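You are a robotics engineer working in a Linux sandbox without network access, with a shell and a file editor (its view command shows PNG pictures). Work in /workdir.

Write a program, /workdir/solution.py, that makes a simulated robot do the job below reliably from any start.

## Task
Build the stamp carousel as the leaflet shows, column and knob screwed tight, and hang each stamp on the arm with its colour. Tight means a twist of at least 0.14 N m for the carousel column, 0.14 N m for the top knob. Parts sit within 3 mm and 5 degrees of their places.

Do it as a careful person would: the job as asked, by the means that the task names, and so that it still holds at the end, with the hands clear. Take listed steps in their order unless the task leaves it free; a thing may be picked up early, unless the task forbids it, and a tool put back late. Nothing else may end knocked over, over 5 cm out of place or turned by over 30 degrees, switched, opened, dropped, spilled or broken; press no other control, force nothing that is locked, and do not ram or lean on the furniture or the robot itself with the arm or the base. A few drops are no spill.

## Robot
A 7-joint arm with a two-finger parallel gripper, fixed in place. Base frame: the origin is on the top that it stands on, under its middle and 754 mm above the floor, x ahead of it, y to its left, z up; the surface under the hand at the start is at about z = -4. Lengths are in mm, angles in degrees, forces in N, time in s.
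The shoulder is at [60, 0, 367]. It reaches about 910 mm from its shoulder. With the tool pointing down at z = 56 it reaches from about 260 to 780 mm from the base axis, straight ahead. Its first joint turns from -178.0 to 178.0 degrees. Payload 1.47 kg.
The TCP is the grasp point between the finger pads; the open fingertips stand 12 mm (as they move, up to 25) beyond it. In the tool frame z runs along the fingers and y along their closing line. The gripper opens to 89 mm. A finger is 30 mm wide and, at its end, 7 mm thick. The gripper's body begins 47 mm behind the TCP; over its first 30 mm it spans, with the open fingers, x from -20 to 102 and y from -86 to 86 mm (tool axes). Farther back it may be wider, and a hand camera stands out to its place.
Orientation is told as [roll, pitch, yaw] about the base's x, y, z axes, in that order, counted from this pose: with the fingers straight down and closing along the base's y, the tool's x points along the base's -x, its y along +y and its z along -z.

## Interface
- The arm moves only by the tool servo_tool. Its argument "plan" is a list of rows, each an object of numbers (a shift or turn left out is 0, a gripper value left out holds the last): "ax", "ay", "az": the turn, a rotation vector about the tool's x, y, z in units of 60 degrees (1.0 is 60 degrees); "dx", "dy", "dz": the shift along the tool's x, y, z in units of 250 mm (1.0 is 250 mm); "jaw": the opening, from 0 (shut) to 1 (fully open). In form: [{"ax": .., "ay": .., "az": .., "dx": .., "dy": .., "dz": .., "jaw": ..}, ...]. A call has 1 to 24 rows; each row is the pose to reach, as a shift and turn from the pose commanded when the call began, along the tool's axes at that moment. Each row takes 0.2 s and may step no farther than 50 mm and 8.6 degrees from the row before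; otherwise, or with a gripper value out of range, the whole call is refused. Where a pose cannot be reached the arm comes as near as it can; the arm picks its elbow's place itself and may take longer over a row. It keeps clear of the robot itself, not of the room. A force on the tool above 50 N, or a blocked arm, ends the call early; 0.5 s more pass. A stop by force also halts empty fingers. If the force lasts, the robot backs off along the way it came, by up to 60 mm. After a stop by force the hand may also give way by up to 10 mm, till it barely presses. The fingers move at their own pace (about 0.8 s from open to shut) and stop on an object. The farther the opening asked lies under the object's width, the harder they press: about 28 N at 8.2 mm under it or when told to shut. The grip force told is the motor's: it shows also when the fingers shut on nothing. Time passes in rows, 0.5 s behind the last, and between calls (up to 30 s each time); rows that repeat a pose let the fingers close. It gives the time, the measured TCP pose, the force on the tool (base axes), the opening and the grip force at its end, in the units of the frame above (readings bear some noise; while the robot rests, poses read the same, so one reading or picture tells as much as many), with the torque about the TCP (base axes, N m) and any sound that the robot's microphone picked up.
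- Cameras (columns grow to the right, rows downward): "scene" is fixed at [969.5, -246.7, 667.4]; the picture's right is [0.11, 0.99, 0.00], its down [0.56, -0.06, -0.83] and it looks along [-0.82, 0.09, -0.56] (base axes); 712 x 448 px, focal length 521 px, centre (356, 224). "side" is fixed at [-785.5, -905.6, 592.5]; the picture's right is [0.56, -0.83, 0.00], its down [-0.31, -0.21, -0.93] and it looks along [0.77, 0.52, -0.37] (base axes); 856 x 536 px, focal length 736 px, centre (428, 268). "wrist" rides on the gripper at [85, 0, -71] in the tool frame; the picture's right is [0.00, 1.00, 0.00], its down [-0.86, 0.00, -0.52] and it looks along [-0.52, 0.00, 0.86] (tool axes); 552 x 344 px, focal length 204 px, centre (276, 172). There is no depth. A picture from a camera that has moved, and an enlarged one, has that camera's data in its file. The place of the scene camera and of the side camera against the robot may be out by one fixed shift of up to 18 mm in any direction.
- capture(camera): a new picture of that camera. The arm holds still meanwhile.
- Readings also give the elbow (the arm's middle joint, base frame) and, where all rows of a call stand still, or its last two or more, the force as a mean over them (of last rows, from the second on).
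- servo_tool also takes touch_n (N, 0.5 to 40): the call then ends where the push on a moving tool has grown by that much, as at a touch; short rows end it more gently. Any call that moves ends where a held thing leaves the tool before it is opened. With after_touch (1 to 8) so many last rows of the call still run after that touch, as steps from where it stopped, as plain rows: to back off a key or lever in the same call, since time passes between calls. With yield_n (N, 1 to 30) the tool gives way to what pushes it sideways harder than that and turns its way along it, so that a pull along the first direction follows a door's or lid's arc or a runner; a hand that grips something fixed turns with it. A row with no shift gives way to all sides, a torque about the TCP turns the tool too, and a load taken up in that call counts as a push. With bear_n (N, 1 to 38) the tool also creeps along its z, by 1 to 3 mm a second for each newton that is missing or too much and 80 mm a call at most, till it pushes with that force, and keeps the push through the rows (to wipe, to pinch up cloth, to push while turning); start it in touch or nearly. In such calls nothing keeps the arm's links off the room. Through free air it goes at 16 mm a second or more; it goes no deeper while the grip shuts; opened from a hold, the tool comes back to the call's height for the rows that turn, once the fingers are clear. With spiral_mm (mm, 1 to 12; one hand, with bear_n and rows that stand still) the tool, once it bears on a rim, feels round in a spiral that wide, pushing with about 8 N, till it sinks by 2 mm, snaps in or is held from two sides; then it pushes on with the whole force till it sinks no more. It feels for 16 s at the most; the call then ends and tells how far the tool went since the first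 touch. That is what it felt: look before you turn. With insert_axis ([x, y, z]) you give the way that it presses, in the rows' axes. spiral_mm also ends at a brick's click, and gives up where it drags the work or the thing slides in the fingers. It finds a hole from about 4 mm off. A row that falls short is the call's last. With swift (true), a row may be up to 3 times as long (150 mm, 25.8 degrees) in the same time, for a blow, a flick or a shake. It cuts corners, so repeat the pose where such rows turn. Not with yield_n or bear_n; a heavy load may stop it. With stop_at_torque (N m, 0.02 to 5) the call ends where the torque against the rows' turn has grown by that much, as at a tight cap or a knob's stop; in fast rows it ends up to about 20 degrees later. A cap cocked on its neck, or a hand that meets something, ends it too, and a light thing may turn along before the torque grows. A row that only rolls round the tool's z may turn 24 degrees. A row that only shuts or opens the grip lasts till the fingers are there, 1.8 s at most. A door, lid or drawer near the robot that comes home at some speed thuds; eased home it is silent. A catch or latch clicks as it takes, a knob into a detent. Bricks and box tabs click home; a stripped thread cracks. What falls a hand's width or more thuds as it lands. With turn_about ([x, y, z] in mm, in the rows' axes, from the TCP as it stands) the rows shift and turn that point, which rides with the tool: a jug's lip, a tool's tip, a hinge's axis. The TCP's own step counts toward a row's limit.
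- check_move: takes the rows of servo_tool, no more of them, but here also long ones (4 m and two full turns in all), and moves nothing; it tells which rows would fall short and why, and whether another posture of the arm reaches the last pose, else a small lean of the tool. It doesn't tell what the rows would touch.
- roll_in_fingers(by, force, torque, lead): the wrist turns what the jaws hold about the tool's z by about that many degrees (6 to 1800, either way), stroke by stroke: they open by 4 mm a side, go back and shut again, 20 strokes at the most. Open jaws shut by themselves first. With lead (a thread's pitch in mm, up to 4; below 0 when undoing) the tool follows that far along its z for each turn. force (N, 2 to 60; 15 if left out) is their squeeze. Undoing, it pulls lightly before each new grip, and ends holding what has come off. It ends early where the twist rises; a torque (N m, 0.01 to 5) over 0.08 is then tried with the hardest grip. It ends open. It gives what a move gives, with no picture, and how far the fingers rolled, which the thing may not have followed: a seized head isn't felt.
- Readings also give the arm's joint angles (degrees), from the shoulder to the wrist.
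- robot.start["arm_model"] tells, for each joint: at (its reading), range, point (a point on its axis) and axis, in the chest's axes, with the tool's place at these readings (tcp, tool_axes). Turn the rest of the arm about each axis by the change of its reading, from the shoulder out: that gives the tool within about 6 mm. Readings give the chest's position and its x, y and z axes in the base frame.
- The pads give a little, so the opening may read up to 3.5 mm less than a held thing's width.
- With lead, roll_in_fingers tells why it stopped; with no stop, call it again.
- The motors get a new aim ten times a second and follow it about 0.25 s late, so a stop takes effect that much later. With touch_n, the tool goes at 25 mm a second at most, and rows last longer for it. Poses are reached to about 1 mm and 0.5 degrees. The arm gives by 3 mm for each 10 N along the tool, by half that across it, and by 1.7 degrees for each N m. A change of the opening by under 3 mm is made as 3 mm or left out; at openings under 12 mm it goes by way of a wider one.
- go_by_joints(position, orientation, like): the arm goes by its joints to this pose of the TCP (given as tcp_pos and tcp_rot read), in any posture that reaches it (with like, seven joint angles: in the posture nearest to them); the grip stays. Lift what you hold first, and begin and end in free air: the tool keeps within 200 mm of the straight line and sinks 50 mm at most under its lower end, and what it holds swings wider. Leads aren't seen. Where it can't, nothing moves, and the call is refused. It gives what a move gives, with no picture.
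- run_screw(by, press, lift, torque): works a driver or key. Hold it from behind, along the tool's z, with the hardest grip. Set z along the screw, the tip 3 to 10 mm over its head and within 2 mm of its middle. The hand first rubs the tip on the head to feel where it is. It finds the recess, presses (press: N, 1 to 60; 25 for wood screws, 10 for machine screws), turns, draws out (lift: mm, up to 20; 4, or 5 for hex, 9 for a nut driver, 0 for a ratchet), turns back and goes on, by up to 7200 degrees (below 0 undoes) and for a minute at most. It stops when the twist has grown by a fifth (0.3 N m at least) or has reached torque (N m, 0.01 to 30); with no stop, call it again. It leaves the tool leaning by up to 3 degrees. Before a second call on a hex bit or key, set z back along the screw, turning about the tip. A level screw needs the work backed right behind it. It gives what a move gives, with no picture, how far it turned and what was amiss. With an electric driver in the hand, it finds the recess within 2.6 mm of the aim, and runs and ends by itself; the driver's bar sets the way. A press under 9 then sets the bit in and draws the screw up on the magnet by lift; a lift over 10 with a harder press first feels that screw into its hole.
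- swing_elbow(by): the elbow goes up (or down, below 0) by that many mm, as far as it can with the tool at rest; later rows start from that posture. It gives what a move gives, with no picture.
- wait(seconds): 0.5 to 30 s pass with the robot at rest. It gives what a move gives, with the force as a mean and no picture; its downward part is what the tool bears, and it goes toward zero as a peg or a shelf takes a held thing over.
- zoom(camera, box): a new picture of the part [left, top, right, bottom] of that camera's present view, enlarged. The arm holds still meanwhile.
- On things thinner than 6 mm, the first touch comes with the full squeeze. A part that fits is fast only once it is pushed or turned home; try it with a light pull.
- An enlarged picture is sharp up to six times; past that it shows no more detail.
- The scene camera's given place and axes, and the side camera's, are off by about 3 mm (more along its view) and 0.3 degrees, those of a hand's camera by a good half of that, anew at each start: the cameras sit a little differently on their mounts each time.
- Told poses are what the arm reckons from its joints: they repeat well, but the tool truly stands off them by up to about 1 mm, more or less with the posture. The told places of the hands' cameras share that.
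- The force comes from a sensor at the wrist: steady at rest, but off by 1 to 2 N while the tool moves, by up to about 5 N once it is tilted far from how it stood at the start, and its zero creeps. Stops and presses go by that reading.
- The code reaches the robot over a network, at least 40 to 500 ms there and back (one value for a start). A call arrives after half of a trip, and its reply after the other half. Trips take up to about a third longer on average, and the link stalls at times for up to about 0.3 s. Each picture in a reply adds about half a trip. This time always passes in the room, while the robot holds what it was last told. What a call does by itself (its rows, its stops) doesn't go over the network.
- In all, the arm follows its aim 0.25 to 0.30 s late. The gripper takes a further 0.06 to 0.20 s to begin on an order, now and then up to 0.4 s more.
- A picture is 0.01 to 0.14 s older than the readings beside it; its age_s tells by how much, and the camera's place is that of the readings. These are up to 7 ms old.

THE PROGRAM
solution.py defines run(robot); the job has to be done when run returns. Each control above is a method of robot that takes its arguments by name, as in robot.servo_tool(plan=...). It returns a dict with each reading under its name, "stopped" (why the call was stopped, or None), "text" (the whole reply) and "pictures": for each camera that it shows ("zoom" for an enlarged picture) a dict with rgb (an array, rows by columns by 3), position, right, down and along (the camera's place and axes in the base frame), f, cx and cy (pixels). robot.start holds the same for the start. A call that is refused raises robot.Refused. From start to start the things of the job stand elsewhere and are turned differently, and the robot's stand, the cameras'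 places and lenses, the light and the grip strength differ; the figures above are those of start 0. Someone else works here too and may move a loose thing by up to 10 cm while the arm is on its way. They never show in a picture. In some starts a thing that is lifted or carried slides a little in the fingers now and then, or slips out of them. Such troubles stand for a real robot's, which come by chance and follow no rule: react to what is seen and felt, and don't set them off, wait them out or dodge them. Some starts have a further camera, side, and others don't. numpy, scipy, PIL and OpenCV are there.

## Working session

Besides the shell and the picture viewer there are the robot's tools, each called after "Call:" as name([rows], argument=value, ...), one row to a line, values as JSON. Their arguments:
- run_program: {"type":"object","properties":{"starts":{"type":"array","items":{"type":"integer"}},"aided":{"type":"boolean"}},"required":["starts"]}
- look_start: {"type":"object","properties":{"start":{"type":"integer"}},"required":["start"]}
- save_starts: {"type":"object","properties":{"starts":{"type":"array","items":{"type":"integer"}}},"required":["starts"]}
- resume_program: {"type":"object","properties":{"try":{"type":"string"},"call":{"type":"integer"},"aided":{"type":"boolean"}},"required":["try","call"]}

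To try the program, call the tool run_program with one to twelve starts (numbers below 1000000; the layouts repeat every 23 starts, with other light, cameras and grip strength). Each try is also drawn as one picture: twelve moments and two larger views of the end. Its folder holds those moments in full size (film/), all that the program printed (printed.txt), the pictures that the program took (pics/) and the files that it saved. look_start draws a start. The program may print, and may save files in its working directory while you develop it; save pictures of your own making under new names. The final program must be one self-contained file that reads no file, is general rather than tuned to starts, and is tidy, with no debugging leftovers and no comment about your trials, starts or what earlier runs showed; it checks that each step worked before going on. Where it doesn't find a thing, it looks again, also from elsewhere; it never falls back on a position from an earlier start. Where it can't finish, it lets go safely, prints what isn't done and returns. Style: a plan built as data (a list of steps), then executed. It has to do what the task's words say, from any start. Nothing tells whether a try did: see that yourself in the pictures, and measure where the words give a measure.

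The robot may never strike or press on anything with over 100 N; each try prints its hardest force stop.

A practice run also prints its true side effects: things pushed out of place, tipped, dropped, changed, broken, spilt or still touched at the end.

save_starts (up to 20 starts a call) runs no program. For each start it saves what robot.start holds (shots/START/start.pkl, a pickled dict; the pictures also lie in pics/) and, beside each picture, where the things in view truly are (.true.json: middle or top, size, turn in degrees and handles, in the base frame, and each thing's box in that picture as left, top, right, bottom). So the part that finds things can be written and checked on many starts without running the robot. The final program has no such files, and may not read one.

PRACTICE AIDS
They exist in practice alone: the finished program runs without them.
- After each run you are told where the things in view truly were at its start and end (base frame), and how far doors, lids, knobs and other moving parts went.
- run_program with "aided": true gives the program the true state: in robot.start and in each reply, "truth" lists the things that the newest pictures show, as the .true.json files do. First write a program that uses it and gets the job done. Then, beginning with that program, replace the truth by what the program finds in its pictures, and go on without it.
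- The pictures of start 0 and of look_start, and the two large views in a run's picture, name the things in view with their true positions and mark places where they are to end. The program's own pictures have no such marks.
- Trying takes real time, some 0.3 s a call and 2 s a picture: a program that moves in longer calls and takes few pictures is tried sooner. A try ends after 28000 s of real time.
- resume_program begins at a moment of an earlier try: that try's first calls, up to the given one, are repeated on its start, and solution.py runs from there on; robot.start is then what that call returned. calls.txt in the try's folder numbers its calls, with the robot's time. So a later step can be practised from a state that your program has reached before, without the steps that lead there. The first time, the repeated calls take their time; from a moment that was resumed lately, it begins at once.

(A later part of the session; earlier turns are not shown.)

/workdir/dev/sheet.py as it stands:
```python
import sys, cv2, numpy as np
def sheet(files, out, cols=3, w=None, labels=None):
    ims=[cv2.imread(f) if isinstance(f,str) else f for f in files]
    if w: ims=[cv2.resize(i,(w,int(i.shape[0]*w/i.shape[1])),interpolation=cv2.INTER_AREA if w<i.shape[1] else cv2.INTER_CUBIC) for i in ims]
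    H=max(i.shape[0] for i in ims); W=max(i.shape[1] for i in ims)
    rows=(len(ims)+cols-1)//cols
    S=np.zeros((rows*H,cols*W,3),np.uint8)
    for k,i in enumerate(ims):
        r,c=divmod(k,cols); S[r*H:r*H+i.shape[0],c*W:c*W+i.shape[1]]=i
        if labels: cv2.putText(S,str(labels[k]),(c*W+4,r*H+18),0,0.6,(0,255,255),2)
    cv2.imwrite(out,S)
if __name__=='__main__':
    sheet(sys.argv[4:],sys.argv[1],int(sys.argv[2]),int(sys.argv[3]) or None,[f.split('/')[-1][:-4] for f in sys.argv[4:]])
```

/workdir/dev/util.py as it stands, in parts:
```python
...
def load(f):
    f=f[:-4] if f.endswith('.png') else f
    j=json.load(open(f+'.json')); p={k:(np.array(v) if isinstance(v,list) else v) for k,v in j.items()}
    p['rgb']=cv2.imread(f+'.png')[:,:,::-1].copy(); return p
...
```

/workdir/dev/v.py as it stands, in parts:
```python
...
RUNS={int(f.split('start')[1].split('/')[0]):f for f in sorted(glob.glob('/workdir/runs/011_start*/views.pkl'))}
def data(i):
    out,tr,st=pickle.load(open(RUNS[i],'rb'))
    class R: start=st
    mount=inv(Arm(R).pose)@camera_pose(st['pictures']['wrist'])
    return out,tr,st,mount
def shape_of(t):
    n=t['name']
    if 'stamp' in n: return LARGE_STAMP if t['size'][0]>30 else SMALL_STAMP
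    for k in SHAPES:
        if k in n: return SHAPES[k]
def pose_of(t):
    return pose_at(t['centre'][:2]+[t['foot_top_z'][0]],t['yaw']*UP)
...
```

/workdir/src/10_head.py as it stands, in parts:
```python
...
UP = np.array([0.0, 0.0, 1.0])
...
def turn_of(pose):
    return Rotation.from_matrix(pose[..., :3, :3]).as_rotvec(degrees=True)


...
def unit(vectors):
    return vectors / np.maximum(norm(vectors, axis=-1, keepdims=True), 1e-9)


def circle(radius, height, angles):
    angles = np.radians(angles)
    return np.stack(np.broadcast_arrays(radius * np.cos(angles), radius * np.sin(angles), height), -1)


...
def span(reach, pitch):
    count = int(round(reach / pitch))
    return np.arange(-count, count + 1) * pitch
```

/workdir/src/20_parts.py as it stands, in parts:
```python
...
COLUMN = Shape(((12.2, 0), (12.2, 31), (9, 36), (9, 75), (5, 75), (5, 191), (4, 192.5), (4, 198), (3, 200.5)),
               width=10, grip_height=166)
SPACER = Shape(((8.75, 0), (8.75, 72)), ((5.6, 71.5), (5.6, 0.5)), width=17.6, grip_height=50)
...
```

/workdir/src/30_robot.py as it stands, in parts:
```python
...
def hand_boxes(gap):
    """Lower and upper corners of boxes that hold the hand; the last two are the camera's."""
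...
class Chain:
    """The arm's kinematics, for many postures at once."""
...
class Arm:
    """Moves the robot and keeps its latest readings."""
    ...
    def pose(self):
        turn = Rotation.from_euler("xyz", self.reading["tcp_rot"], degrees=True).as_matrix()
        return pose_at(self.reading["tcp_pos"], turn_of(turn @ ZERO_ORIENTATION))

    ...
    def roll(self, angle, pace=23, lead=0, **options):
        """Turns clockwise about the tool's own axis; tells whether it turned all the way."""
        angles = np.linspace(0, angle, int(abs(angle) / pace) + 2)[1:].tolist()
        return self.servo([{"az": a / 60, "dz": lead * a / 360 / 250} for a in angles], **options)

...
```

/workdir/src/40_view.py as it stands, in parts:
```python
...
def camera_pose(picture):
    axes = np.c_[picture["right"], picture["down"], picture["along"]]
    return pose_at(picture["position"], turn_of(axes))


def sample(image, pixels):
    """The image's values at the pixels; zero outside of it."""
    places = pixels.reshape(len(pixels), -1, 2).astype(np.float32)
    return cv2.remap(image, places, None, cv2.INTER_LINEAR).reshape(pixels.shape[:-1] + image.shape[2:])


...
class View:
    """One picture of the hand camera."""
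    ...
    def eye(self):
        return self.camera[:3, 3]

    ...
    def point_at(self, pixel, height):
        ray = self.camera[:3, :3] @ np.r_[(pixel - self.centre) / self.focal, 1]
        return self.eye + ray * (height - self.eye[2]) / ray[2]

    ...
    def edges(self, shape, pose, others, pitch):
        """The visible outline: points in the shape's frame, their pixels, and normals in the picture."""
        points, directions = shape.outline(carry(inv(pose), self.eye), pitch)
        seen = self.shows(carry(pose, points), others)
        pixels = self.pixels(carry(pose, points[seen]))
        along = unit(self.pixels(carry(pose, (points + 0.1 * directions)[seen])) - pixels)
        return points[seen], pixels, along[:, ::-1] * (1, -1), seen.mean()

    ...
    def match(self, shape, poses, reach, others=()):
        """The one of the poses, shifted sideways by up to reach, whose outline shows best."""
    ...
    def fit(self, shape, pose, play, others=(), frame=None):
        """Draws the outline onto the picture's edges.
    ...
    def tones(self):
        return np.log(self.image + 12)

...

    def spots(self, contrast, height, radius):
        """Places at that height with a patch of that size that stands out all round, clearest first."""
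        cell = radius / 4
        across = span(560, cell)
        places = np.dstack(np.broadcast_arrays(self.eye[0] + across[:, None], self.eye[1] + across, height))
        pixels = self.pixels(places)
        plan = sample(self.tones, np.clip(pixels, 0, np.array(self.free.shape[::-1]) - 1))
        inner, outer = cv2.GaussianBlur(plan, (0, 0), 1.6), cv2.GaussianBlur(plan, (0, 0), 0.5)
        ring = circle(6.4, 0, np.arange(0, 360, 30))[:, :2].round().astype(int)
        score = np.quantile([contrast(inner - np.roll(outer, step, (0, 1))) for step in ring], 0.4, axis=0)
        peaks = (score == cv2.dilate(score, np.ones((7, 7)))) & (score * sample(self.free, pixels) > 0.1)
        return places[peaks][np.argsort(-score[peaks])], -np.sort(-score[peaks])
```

View /workdir/dev/a.png

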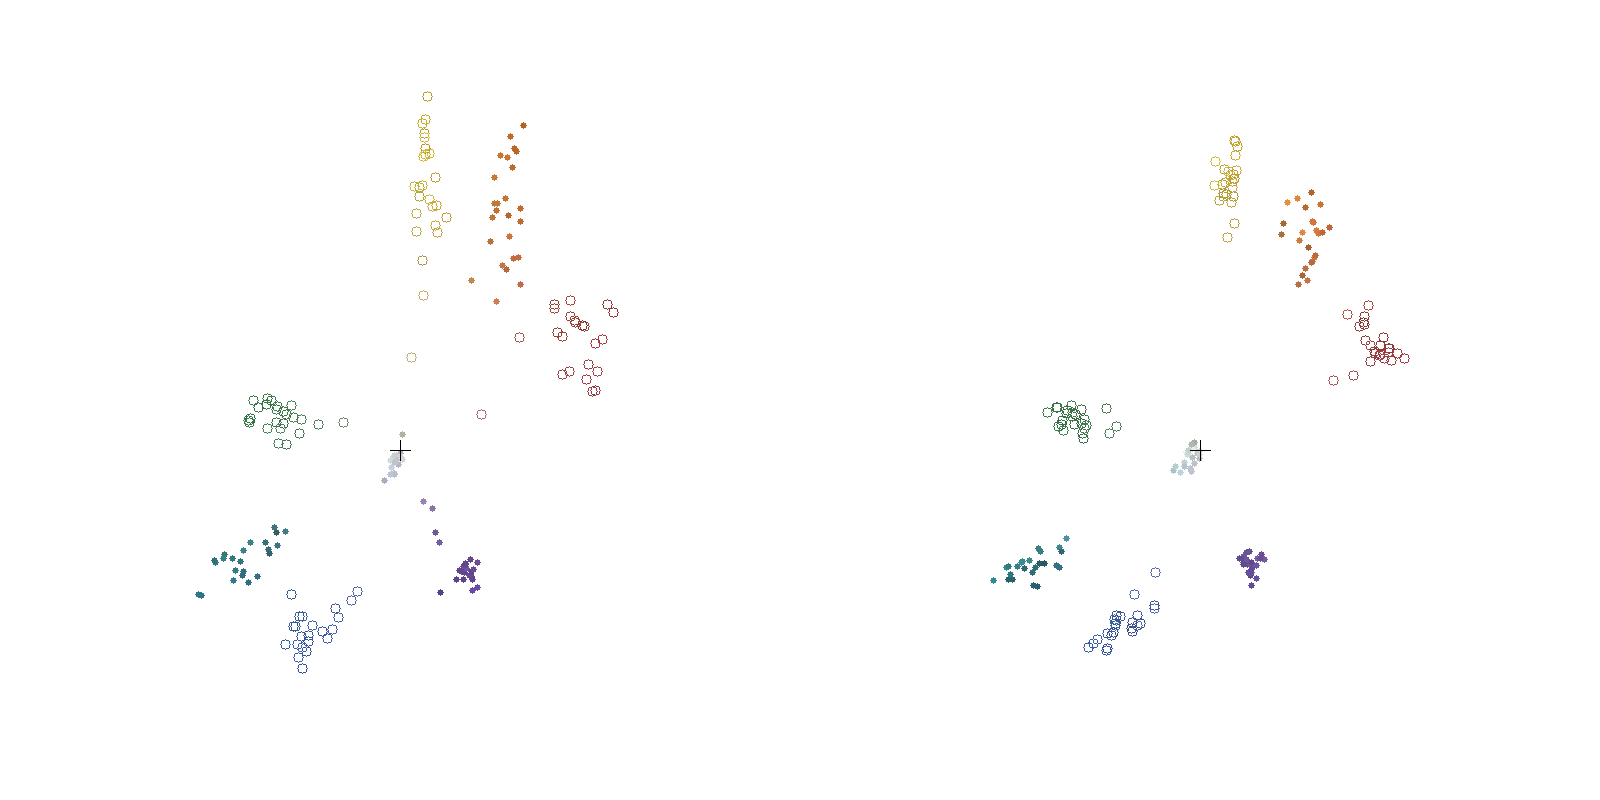

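```bash
cd /workdir && python3 - <<'EOF'
p='src/40_view.py'; s=open(p).read()
a=s.index("    def spots(")
s=s[:a]+'''    def spots(self, contrast, height, radius, Q=0.3, B=0.5):
        """Places at that height with a patch of that size that stands out from the desk all round."""
        across = span(560, radius / 4)
        places = np.dstack(np.broadcast_arrays(self.eye[0] + across[:, None], self.eye[1] + across, height))
        pixels = self.pixels(places)
        plan = sample(self.tones, np.clip(pixels, 0, np.array(self.free.shape[::-1]) - 1))
        inner, outer = cv2.GaussianBlur(plan, (0, 0), 1.6), cv2.GaussianBlur(plan, (0, 0), 0.5)
        steps = circle(6.4, 0, np.arange(0, 360, 30))[:, :2].round().astype(int)
        ring = np.array([np.roll(outer, step, (0, 1)) for step in steps])
        light = ring.min(-1) > np.quantile(self.tones.min(-1)[self.free > 0], 0.9) - B
        score = np.quantile(contrast(inner - ring) * light, Q, axis=0)
        peaks = (score == cv2.dilate(score, np.ones((7, 7)))) & (score * sample(self.free, pixels) > 0.1)
        return places[peaks][np.argsort(-score[peaks])], -np.sort(-score[peaks])


'''
open(p,'w').write(s)
EOF
cd dev; cat > t5.py <<'EOF'
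from v import *
CAL=pickle.load(open('cal.pkl','rb')); H=hand_boxes(88.8)[:9]
K={'foot':(darker,10,60,['foot']),'hub':(darker,14,14,['wheel','knob']),'hub2':(darker,14,18,['wheel','knob']),'stamp':(more_vivid,35,18,['stamp']),'board':(warmer,12,45,['spacer'])}
D={}
for i in sorted(RUNS):
    out,tr,st,mount=data(i); D[i]=tr,[View(o[2],CAL.get(i,np.eye(4)),mount,H) for o in out if o[0]=='wide']
for k,(tone,h,rad,names) in K.items():
  for Q,B in ((.2,.5),(.35,.5),(.35,.7),(.5,.5),(.5,.7)):
    R=[]
    for i,(tr,vs) in D.items():
        T=np.array([t['centre'][:2]+[-4] for t in tr if any(n in t['name'] for n in names)]); best=np.zeros(len(T)); cnt=np.zeros((len(T),6),int); fp=[]; rank=np.full(len(T),99); err=[]
        for vi,v in enumerate(vs):
            P,c=v.spots(tone,h-4,rad,Q,B); r=norm(P[:,:2]-(60,0),axis=1); m=(r<900)&(r>120); P,c=P[m],c[m]; nf=0
            for n,(p,cc) in enumerate(zip(P,c)):
                d=np.min([norm((T-v.point_at(v.pixels(p),hh-4))[:,:2],axis=1) for hh in ((12,35,60) if k=='stamp' else (h,))],0)
                if d.min()<(90 if k=='board' else 40 if k=='foot' else 15): j=d.argmin(); best[j]=max(best[j],cc); cnt[j,vi]=1; rank[j]=min(rank[j],nf); err.append(d.min())
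                else: fp.append(cc); nf+=1
        R.append((best.min(),cnt.sum(1).min(),cnt.sum(1).mean(),rank.max(),max(err+[0]),len(fp)))
    R=np.array(R); print(k,Q,B,'minscore %.2f minviews %d meanviews %.1f rank %d/%.1f err %d fp %.0f'%(R[:,0].min(),R[:,1].min(),R[:,2].mean(),R[:,3].max(),R[:,3].mean(),R[:,4].max(),R[:,5].mean()))
EOF
time python3 t5.py
```

```text
foot 0.2 0.5 minscore 0.24 minviews 2 meanviews 2.4 rank 0/0.0 err 31 fp 10
foot 0.35 0.5 minscore 0.25 minviews 2 meanviews 3.8 rank 0/0.0 err 38 fp 22
foot 0.35 0.7 minscore 0.25 minviews 2 meanviews 3.7 rank 0/0.0 err 33 fp 28
foot 0.5 0.5 minscore 0.26 minviews 2 meanviews 3.9 rank 3/0.7 err 31 fp 44
foot 0.5 0.7 minscore 0.26 minviews 2 meanviews 3.8 rank 3/0.8 err 31 fp 53
hub 0.2 0.5 minscore 0.00 minviews 0 meanviews 1.3 rank 99/67.9 err 14 fp 94
hub 0.35 0.5 minscore 0.00 minviews 0 meanviews 3.2 rank 99/14.4 err 14 fp 155
hub 0.35 0.7 minscore 0.00 minviews 0 meanviews 3.4 rank 99/12.8 err 14 fp 166
hub 0.5 0.5 minscore 0.20 minviews 1 meanviews 3.4 rank 15/6.8 err 14 fp 272
hub 0.5 0.7 minscore 0.20 minviews 1 meanviews 3.4 rank 15/8.5 err 14 fp 302
hub2 0.2 0.5 minscore 0.00 minviews 0 meanviews 2.5 rank 99/10.6 err 14 fp 67
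hub2 0.35 0.5 minscore 0.18 minviews 1 meanviews 3.5 rank 9/3.0 err 14 fp 114
hub2 0.35 0.7 minscore 0.18 minviews 1 meanviews 3.5 rank 7/3.2 err 14 fp 126
hub2 0.5 0.5 minscore 0.19 minviews 1 meanviews 3.6 rank 11/5.3 err 13 fp 219
hub2 0.5 0.7 minscore 0.19 minviews 1 meanviews 3.6 rank 12/6.8 err 13 fp 243
stamp 0.2 0.5 minscore 0.12 minviews 1 meanviews 3.3 rank 3/0.7 err 14 fp 19
stamp 0.35 0.5 minscore 0.13 minviews 1 meanviews 3.5 rank 3/0.8 err 14 fp 31
stamp 0.35 0.7 minscore 0.13 minviews 1 meanviews 3.5 rank 3/1.1 err 14 fp 46
stamp 0.5 0.5 minscore 0.13 minviews 1 meanviews 3.5 rank 3/1.2 err 14 fp 43
stamp 0.5 0.7 minscore 0.13 minviews 1 meanviews 3.5 rank 3/1.4 err 14 fp 58
board 0.2 0.5 minscore 0.16 minviews 1 meanviews 2.7 rank 0/0.0 err 76 fp 7
board 0.35 0.5 minscore 0.17 minviews 1 meanviews 3.2 rank 0/0.0 err 80 fp 9
board 0.35 0.7 minscore 0.17 minviews 1 meanviews 3.5 rank 0/0.0 err 80 fp 10
board 0.5 0.5 minscore 0.17 minviews 1 meanviews 3.5 rank 0/0.0 err 69 fp 12
board 0.5 0.7 minscore 0.17 minviews 1 meanviews 3.6 rank 0/0.0 err 69 fp 13
real	1m52.161s
user	1m49.757s
sys	0m3.004s
```

```bash
cd /workdir
cut -c1-210 runs/007_start7/printed.txt | head -40; cut -c1-190 runs/009_start7/log.txt | tail -32
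```

```text
in 170.5 [362.5, -98.0, 129.1] F [0.0, 0.1, -0.4] T [-0.01, 0.01, -0.01] gap 22.8 28.2  
down 174.5 [362.5, -97.9, 117.6] F [-0.5, 0.3, -0.3] T [-0.03, 0.01, -0.01] gap 22.8 27.9 stopped in row 14: the force o 
   truth [(' wheel', [298.0, -77.0, 98.0], -108.0, 2), ('column', [298.0, -77.0, 111.0], 25.0, 0)]
{'name': 'round stamp', 'centre': [361.0, -97.0, 75.0], 'size': [36.0, 36.0, 67.0], 'yaw': 169.0, 'tilt': 5, 'foot_top_z': [40.0, 110.0]}
grip spacer 188.6 [261.8, 302.4, 78.8] F [0.0, -0.1, -0.6] T [0.0, -0.02, -0.01] gap 17.6 27.8  
down 204.4 [298.2, -77.0, 220.3] F [0.8, 0.0, -0.6] T [0.05, -0.03, -0.01] gap 17.6 27.7 stopped in row 21: the force o 
   truth [('r tube', [298.0, -77.0, 181.0], -157.0, 1), ('column', [298.0, -77.0, 111.0], 25.0, 0)]
grip small 216.8 [469.8, -230.8, 21.8] F [0.0, -0.2, -0.8] T [0.03, 0.01, -0.01] gap 24.0 28.0  
down 230.6 [298.1, -77.2, 210.8] F [-0.5, 0.2, 0.1] T [0.01, 0.01, -0.01] gap 24.0 28.4 stopped in row 12: the force o 
   truth [(' wheel', [299.0, -77.0, 191.0], 73.0, 1), ('column', [298.0, -77.0, 111.0], 25.0, 0)]
grip knob 244.2 [114.3, 307.6, 20.1] F [-0.2, -0.2, -0.5] T [0.03, -0.03, -0.02] gap 28.0 28.4  
down 258.1 [299.4, -77.4, 240.6] F [0.4, -0.2, 0.0] T [0.02, -0.04, -0.01] gap 28.0 28.1 stopped in row 10: the force o 
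   truth [('column', [298.0, -77.0, 111.0], 25.0, 0), ('p knob', [298.0, -77.0, 222.0], -68.0, 0)]
first 264.4 [298.6, -77.4, 240.1] F [0.2, 0.0, -0.4] T [0.04, 0.03, -0.01] gap 28.0 27.6  
   truth [('l foot', [298.0, -77.0, 5.0], -81.0, 0), ('p knob', [298.0, -77.0, 221.0], 142.0, 0)]
stroke 276.6 [297.2, -77.9, 239.2] F [-4.2, -1.5, 2.0] T [-0.02, 0.01, 0.01] gap 27.6 28.7  
   truth [('l foot', [297.0, -78.0, 5.0], -83.0, 0), ('p knob', [297.0, -78.0, 220.0], -158.0, 0)]
stroke 289.2 [297.3, -77.3, 237.5] F [-3.2, 0.7, -0.5] T [0.0, 0.03, 0.01] gap 27.6 27.9  
   truth [('l foot', [296.0, -77.0, 5.0], -84.0, 0), ('p knob', [297.0, -77.0, 219.0], -98.0, 0)]
stroke 300.9 [297.8, -77.0, 236.9] F [-1.0, -0.3, -0.3] T [0.01, 0.0, 0.01] gap 28.0 27.6  
   truth [('l foot', [296.0, -77.0, 5.0], -84.0, 0), ('p knob', [296.0, -77.0, 218.0], -37.0, 0)]
stroke 313.1 [298.0, -76.7, 235.8] F [-3.8, 2.2, 2.0] T [-0.01, -0.01, 0.01] gap 27.6 27.7  
   truth [('l foot', [296.0, -76.0, 5.0], -85.0, 0), ('p knob', [296.0, -77.0, 217.0], 22.0, 0)]
stroke 326.1 [298.3, -76.4, 234.7] F [0.3, 3.2, -0.2] T [0.0, -0.05, 0.02] gap 27.6 28.1  
   truth [('l foot', [296.0, -76.0, 5.0], -85.0, 0), ('p knob', [296.0, -77.0, 216.0], 83.0, 0)]
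stroke 338.5 [298.3, -76.3, 234.6] F [1.0, 3.3, 0.4] T [0.11, -0.05, 0.01] gap 27.6 28.3  
   truth [('l foot', [296.0, -76.0, 5.0], -85.0, 0), ('p knob', [296.0, -76.0, 215.0], 143.0, 0)]
stroke 349.4 [297.4, -75.2, 233.8] F [-0.3, 3.8, -0.3] T [0.12, -0.06, -0.1] gap 27.6 28.1 stopped in row 11: the torque  
   truth [('l foot', [297.0, -76.0, 5.0], -87.0, 0), ('p knob', [298.0, -76.0, 214.0], -52.0, 0)]
press 355.6 [298.0, -76.4, 234.3] F [-6.1, 2.4, 12.3] T [0.08, 0.16, -0.02] gap 28.0 27.6  
tight 362.8 [298.9, -76.8, 233.2] F [-0.2, -0.2, 0.2] T [0.01, 0.06, -0.1] gap 27.6 27.3 stopped in row 17: the torque  
   truth [('l foot', [297.0, -76.0, 5.0], -87.0, 0), (' wheel', [297.0, -76.0, 98.0], -115.0, 2), (' wheel', [298.0, -76.0, 192.0], 67.0, 1), ('column', [297.0, -76.0, 111.0], 19.0, 0), ('p 
```

```bash
cd /workdir/dev; cat > t9.py <<'EOF'
from v import *
for i in range(14):
    st=pickle.load(open(f'../shots/{i}/start.pkl','rb'))
    class R: start=st
    m=inv(Arm(R).pose)@camera_pose(st['pictures']['wrist']); ch=Chain(st); m2=inv(ch.tool)@camera_pose(st['pictures']['wrist'])
    if i==0: m0=m; print(st.keys())
    print(i,m[:3,3],turn_of(m@inv(m0)),m2[:3,3],turn_of(m2@inv(m0)),st['tcp_rot'],st['chest position'],st['pictures']['wrist']['f'],st['pictures']['wrist']['right'])
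out,tr,st,mount=data(7)
for o in out:
    if o[0]!='zoom': d=inv(o[1])@View(o[2],np.eye(4),mount,()).tool; print(o[0],d[:3,3],turn_of(d))
print([o[2]['position'] for o in out[:8]])
EOF
python3 t9.py
```

```text
dict_keys(['stopped', 'text', 'time', 'tcp_pos', 'tcp_rot', 'force', 'ft_torque', 'finger_gap', 'gripper_force', 'joint angles', 'elbow', 'chest position', 'chest axes', 'pictures', 'arm_model'])
0 [ 85.18  -0.65 -70.75] [ 0.  0. -0.] [ 85.31  -0.81 -70.6 ] [ 0.04 -0.03 -0.01] [0.0, -0.1, -0.1] [0.1, 0.1, 367.0] 203.9 [0. 1. 0.]
1 [ 85.   -0.9 -70.6] [ 0.15 -0.1  -0.15] [ 85.21  -0.88 -70.48] [ 0.12 -0.11 -0.11] [0.0, 0.0, 0.0] [0.1, 0.1, 367.0] 203.9 [-0.  1. -0.]
2 [ 85.08  -0.8  -70.95] [ 0.11 -0.16 -0.2 ] [ 85.12  -0.93 -70.8 ] [ 0.08 -0.2  -0.13] [0.0, -0.1, 0.0] [-0.1, -0.1, 366.9] 203.9 [-0.  1. -0.]
3 [ 85.    -0.32 -70.8 ] [ 0.17 -0.21 -0.14] [ 85.08  -0.52 -70.73] [ 0.13 -0.19 -0.1 ] [0.1, 0.0, -0.1] [-0.1, -0.1, 367.0] 203.9 [0. 1. 0.]
4 [ 85.   -0.6 -70.5] [ 0.17 -0.06 -0.04] [ 84.96  -0.57 -70.54] [ 0.2  -0.03 -0.04] [0.0, 0.0, 0.0] [0.0, -0.1, 367.1] 203.9 [ 0.  1. -0.]
5 [ 85.12  -0.75 -70.55] [ 0.07 -0.12 -0.07] [ 84.89  -0.51 -70.8 ] [ 0.1  -0.09 -0.07] [0.0, 0.1, 0.1] [-0.1, -0.2, 366.9] 203.9 [-0.  1.  0.]
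6 [ 85.22  -0.9  -70.65] [ 0.16 -0.12 -0.1 ] [ 85.1   -1.   -70.58] [ 0.15 -0.1  -0.09] [0.2, 0.1, -0.1] [-0.1, 0.1, 367.0] 203.9 [0. 1. 0.]
7 [ 84.98  -0.62 -70.75] [ 0.13 -0.22 -0.05] [ 85.1   -0.71 -70.72] [ 0.13 -0.24 -0.11] [-0.1, -0.1, 0.0] [0.2, 0.2, 367.0] 203.9 [ 0.  1. -0.]
8 [ 85.38  -0.7  -70.75] [ 0.1  -0.17 -0.19] [ 85.32  -0.68 -70.81] [ 0.14 -0.13 -0.15] [0.0, -0.1, 0.0] [-0.0, -0.0, 366.9] 203.9 [-0.  1.  0.]
9 [ 85.    -0.75 -70.7 ] [ 0.12 -0.18 -0.1 ] [ 84.98  -0.65 -70.62] [ 0.13 -0.17 -0.11] [0.0, 0.0, -0.1] [-0.0, -0.1, 367.0] 203.9 [ 0.  1. -0.]
10 [ 85.1   -0.82 -70.8 ] [ 0.08 -0.03 -0.15] [ 84.96  -0.84 -70.83] [ 0.05 -0.07 -0.14] [0.1, 0.0, -0.1] [-0.2, 0.0, 366.8] 203.9 [0. 1. 0.]
11 [ 85.5   -0.85 -70.7 ] [ 0.1  -0.21 -0.2 ] [ 85.26  -0.86 -70.75] [ 0.09 -0.17 -0.2 ] [0.0, 0.0, -0.1] [0.0, 0.1, 366.8] 203.9 [0. 1. 0.]
12 [ 85.1  -0.9 -70.7] [ 0.17 -0.16 -0.12] [ 85.02  -0.95 -70.67] [ 0.16 -0.18 -0.14] [0.0, 0.0, 0.0] [-0.1, -0.0, 367.0] 203.9 [ 0.  1. -0.]
13 [ 85.   -0.7 -70.7] [ 0.05 -0.13 -0.19] [ 84.75  -0.62 -70.64] [ 0.09 -0.17 -0.17] [0.0, 0.0, 0.0] [-0.1, 0.0, 367.0] 203.9 [-0.  1.  0.]
wide [-0.1  -0.35 -0.06] [0.01 0.14 0.04]
wide [ 0.37 -0.07  0.11] [ 0.03  0.13 -0.  ]
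wide [0.35 0.76 0.7 ] [0.16 0.21 0.12]
wide [ 0.32 -0.21  0.22] [-0.02  0.16  0.  ]
wide [0.31 0.75 0.31] [-0.01  0.15  0.01]
wide [0.19 0.23 0.05] [-0.13  0.13 -0.02]
cal [-0.1  -0.01  0.17] [-0.11  0.05  0.  ]
cal [0.05 0.46 0.41] [-0.03  0.11 -0.11]
cal [0.37 0.17 0.21] [ 0.01  0.14 -0.25]
cal [-0.02 -0.07 -0.2 ] [-0.01  0.04 -0.32]
cal [0.24 0.4  0.06] [-0.07  0.08 -0.06]
cal [ 0.43 -0.13  0.24] [0.02 0.06 0.21]
cal [-0.03 -0.09  0.69] [-0.06  0.13  0.31]
cal [ 0.08  0.12 -0.02] [-0.03 -0.11  0.33]
cal [ 0.09  0.1  -0.35] [-0.19 -0.1   0.01]
cal [ 0.45 -0.05  0.26] [-0.04  0.22 -0.36]
cal [ 0.46 -0.32 -0.12] [ 0.14  0.16 -0.17]
cal [-0.01 -0.1  -0.1 ] [ 0.07 -0.1  -0.41]
cal [-0.27  0.19 -0.05] [ 0.1  -0.13 -0.05]
cal [ 0.35 -0.54 -0.4 ] [0.07 0.14 0.02]
cal [ 0.82 -0.05  0.19] [-0.05  0.16  0.16]
cal [ 0.22  0.44 -0.23] [-0.09  0.02  0.35]
[array([ -62.5, -459.5,  535.1]), array([ -62.3, -459.5,  535.2]), array([ -62.3, -459.5,  535.2]), array([ 222.4, -446.8,  535.9]), array([ 222.5, -446.8,  535.9]), array([ 222.4, -446.8,  535.9]), array([ 222.5, -446.8,  535.9]), array([ 222.4, -446.8,  535.9])]
```

```bash
cd /workdir/dev; cat > t10.py <<'EOF'
from v import *
CAL=pickle.load(open('cal.pkl','rb')); H=hand_boxes(88.8)[:9]; ims=[]; sp=[]
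for i in sorted(RUNS):
    out,tr,st,mount=data(i)
    for o in out:
        if o[0]!='zoom' or shape_of(o[3]) not in (COLUMN,SPACER): continue
        t=o[3]; sh=shape_of(t); P=pose_of(t); v=View(o[2],CAL.get(i,np.eye(4)),mount,H)
        d=(P[:3,3]-v.eye)*(1,1,0)
        if v.edges(sh,P,(),3)[3]<.9 or norm(d)<265: continue
        s=v.fit(sh,v.match(sh,[P],3),np.array([3,3,1,.3,.3,3])); d=unit(d); r=np.cross(d,UP)
        zs=np.arange(sh.height+12,-25,-1/4); xs=np.arange(-20,20,1/4)
        G=s.pose[:3,3]+xs[None,:,None]*r+zs[:,None,None]*UP
        im=sample(v.image,v.pixels(G)); im=(im*200/np.percentile(im,90)).clip(0,255).astype(np.uint8)[:,:,::-1].copy()
        for p in v.edges(sh,s.pose,(),3)[1]:
            ray=v.camera[:3,:3]@np.r_[(p-v.centre)/v.focal,1]; X=v.eye+ray*((s.pose[:3,3]-v.eye)@d)/(ray@d)-s.pose[:3,3]
            cv2.circle(im,(int((X@r+20)*4),int((sh.height+12-X[2])*4)),1,(0,0,255),-1)
        (ims if sh is COLUMN else sp).append(im)
sheet(ims[:7]+sp[:4],'a.png',11)
EOF
python3 t10.py
```

```text
(no output)
```

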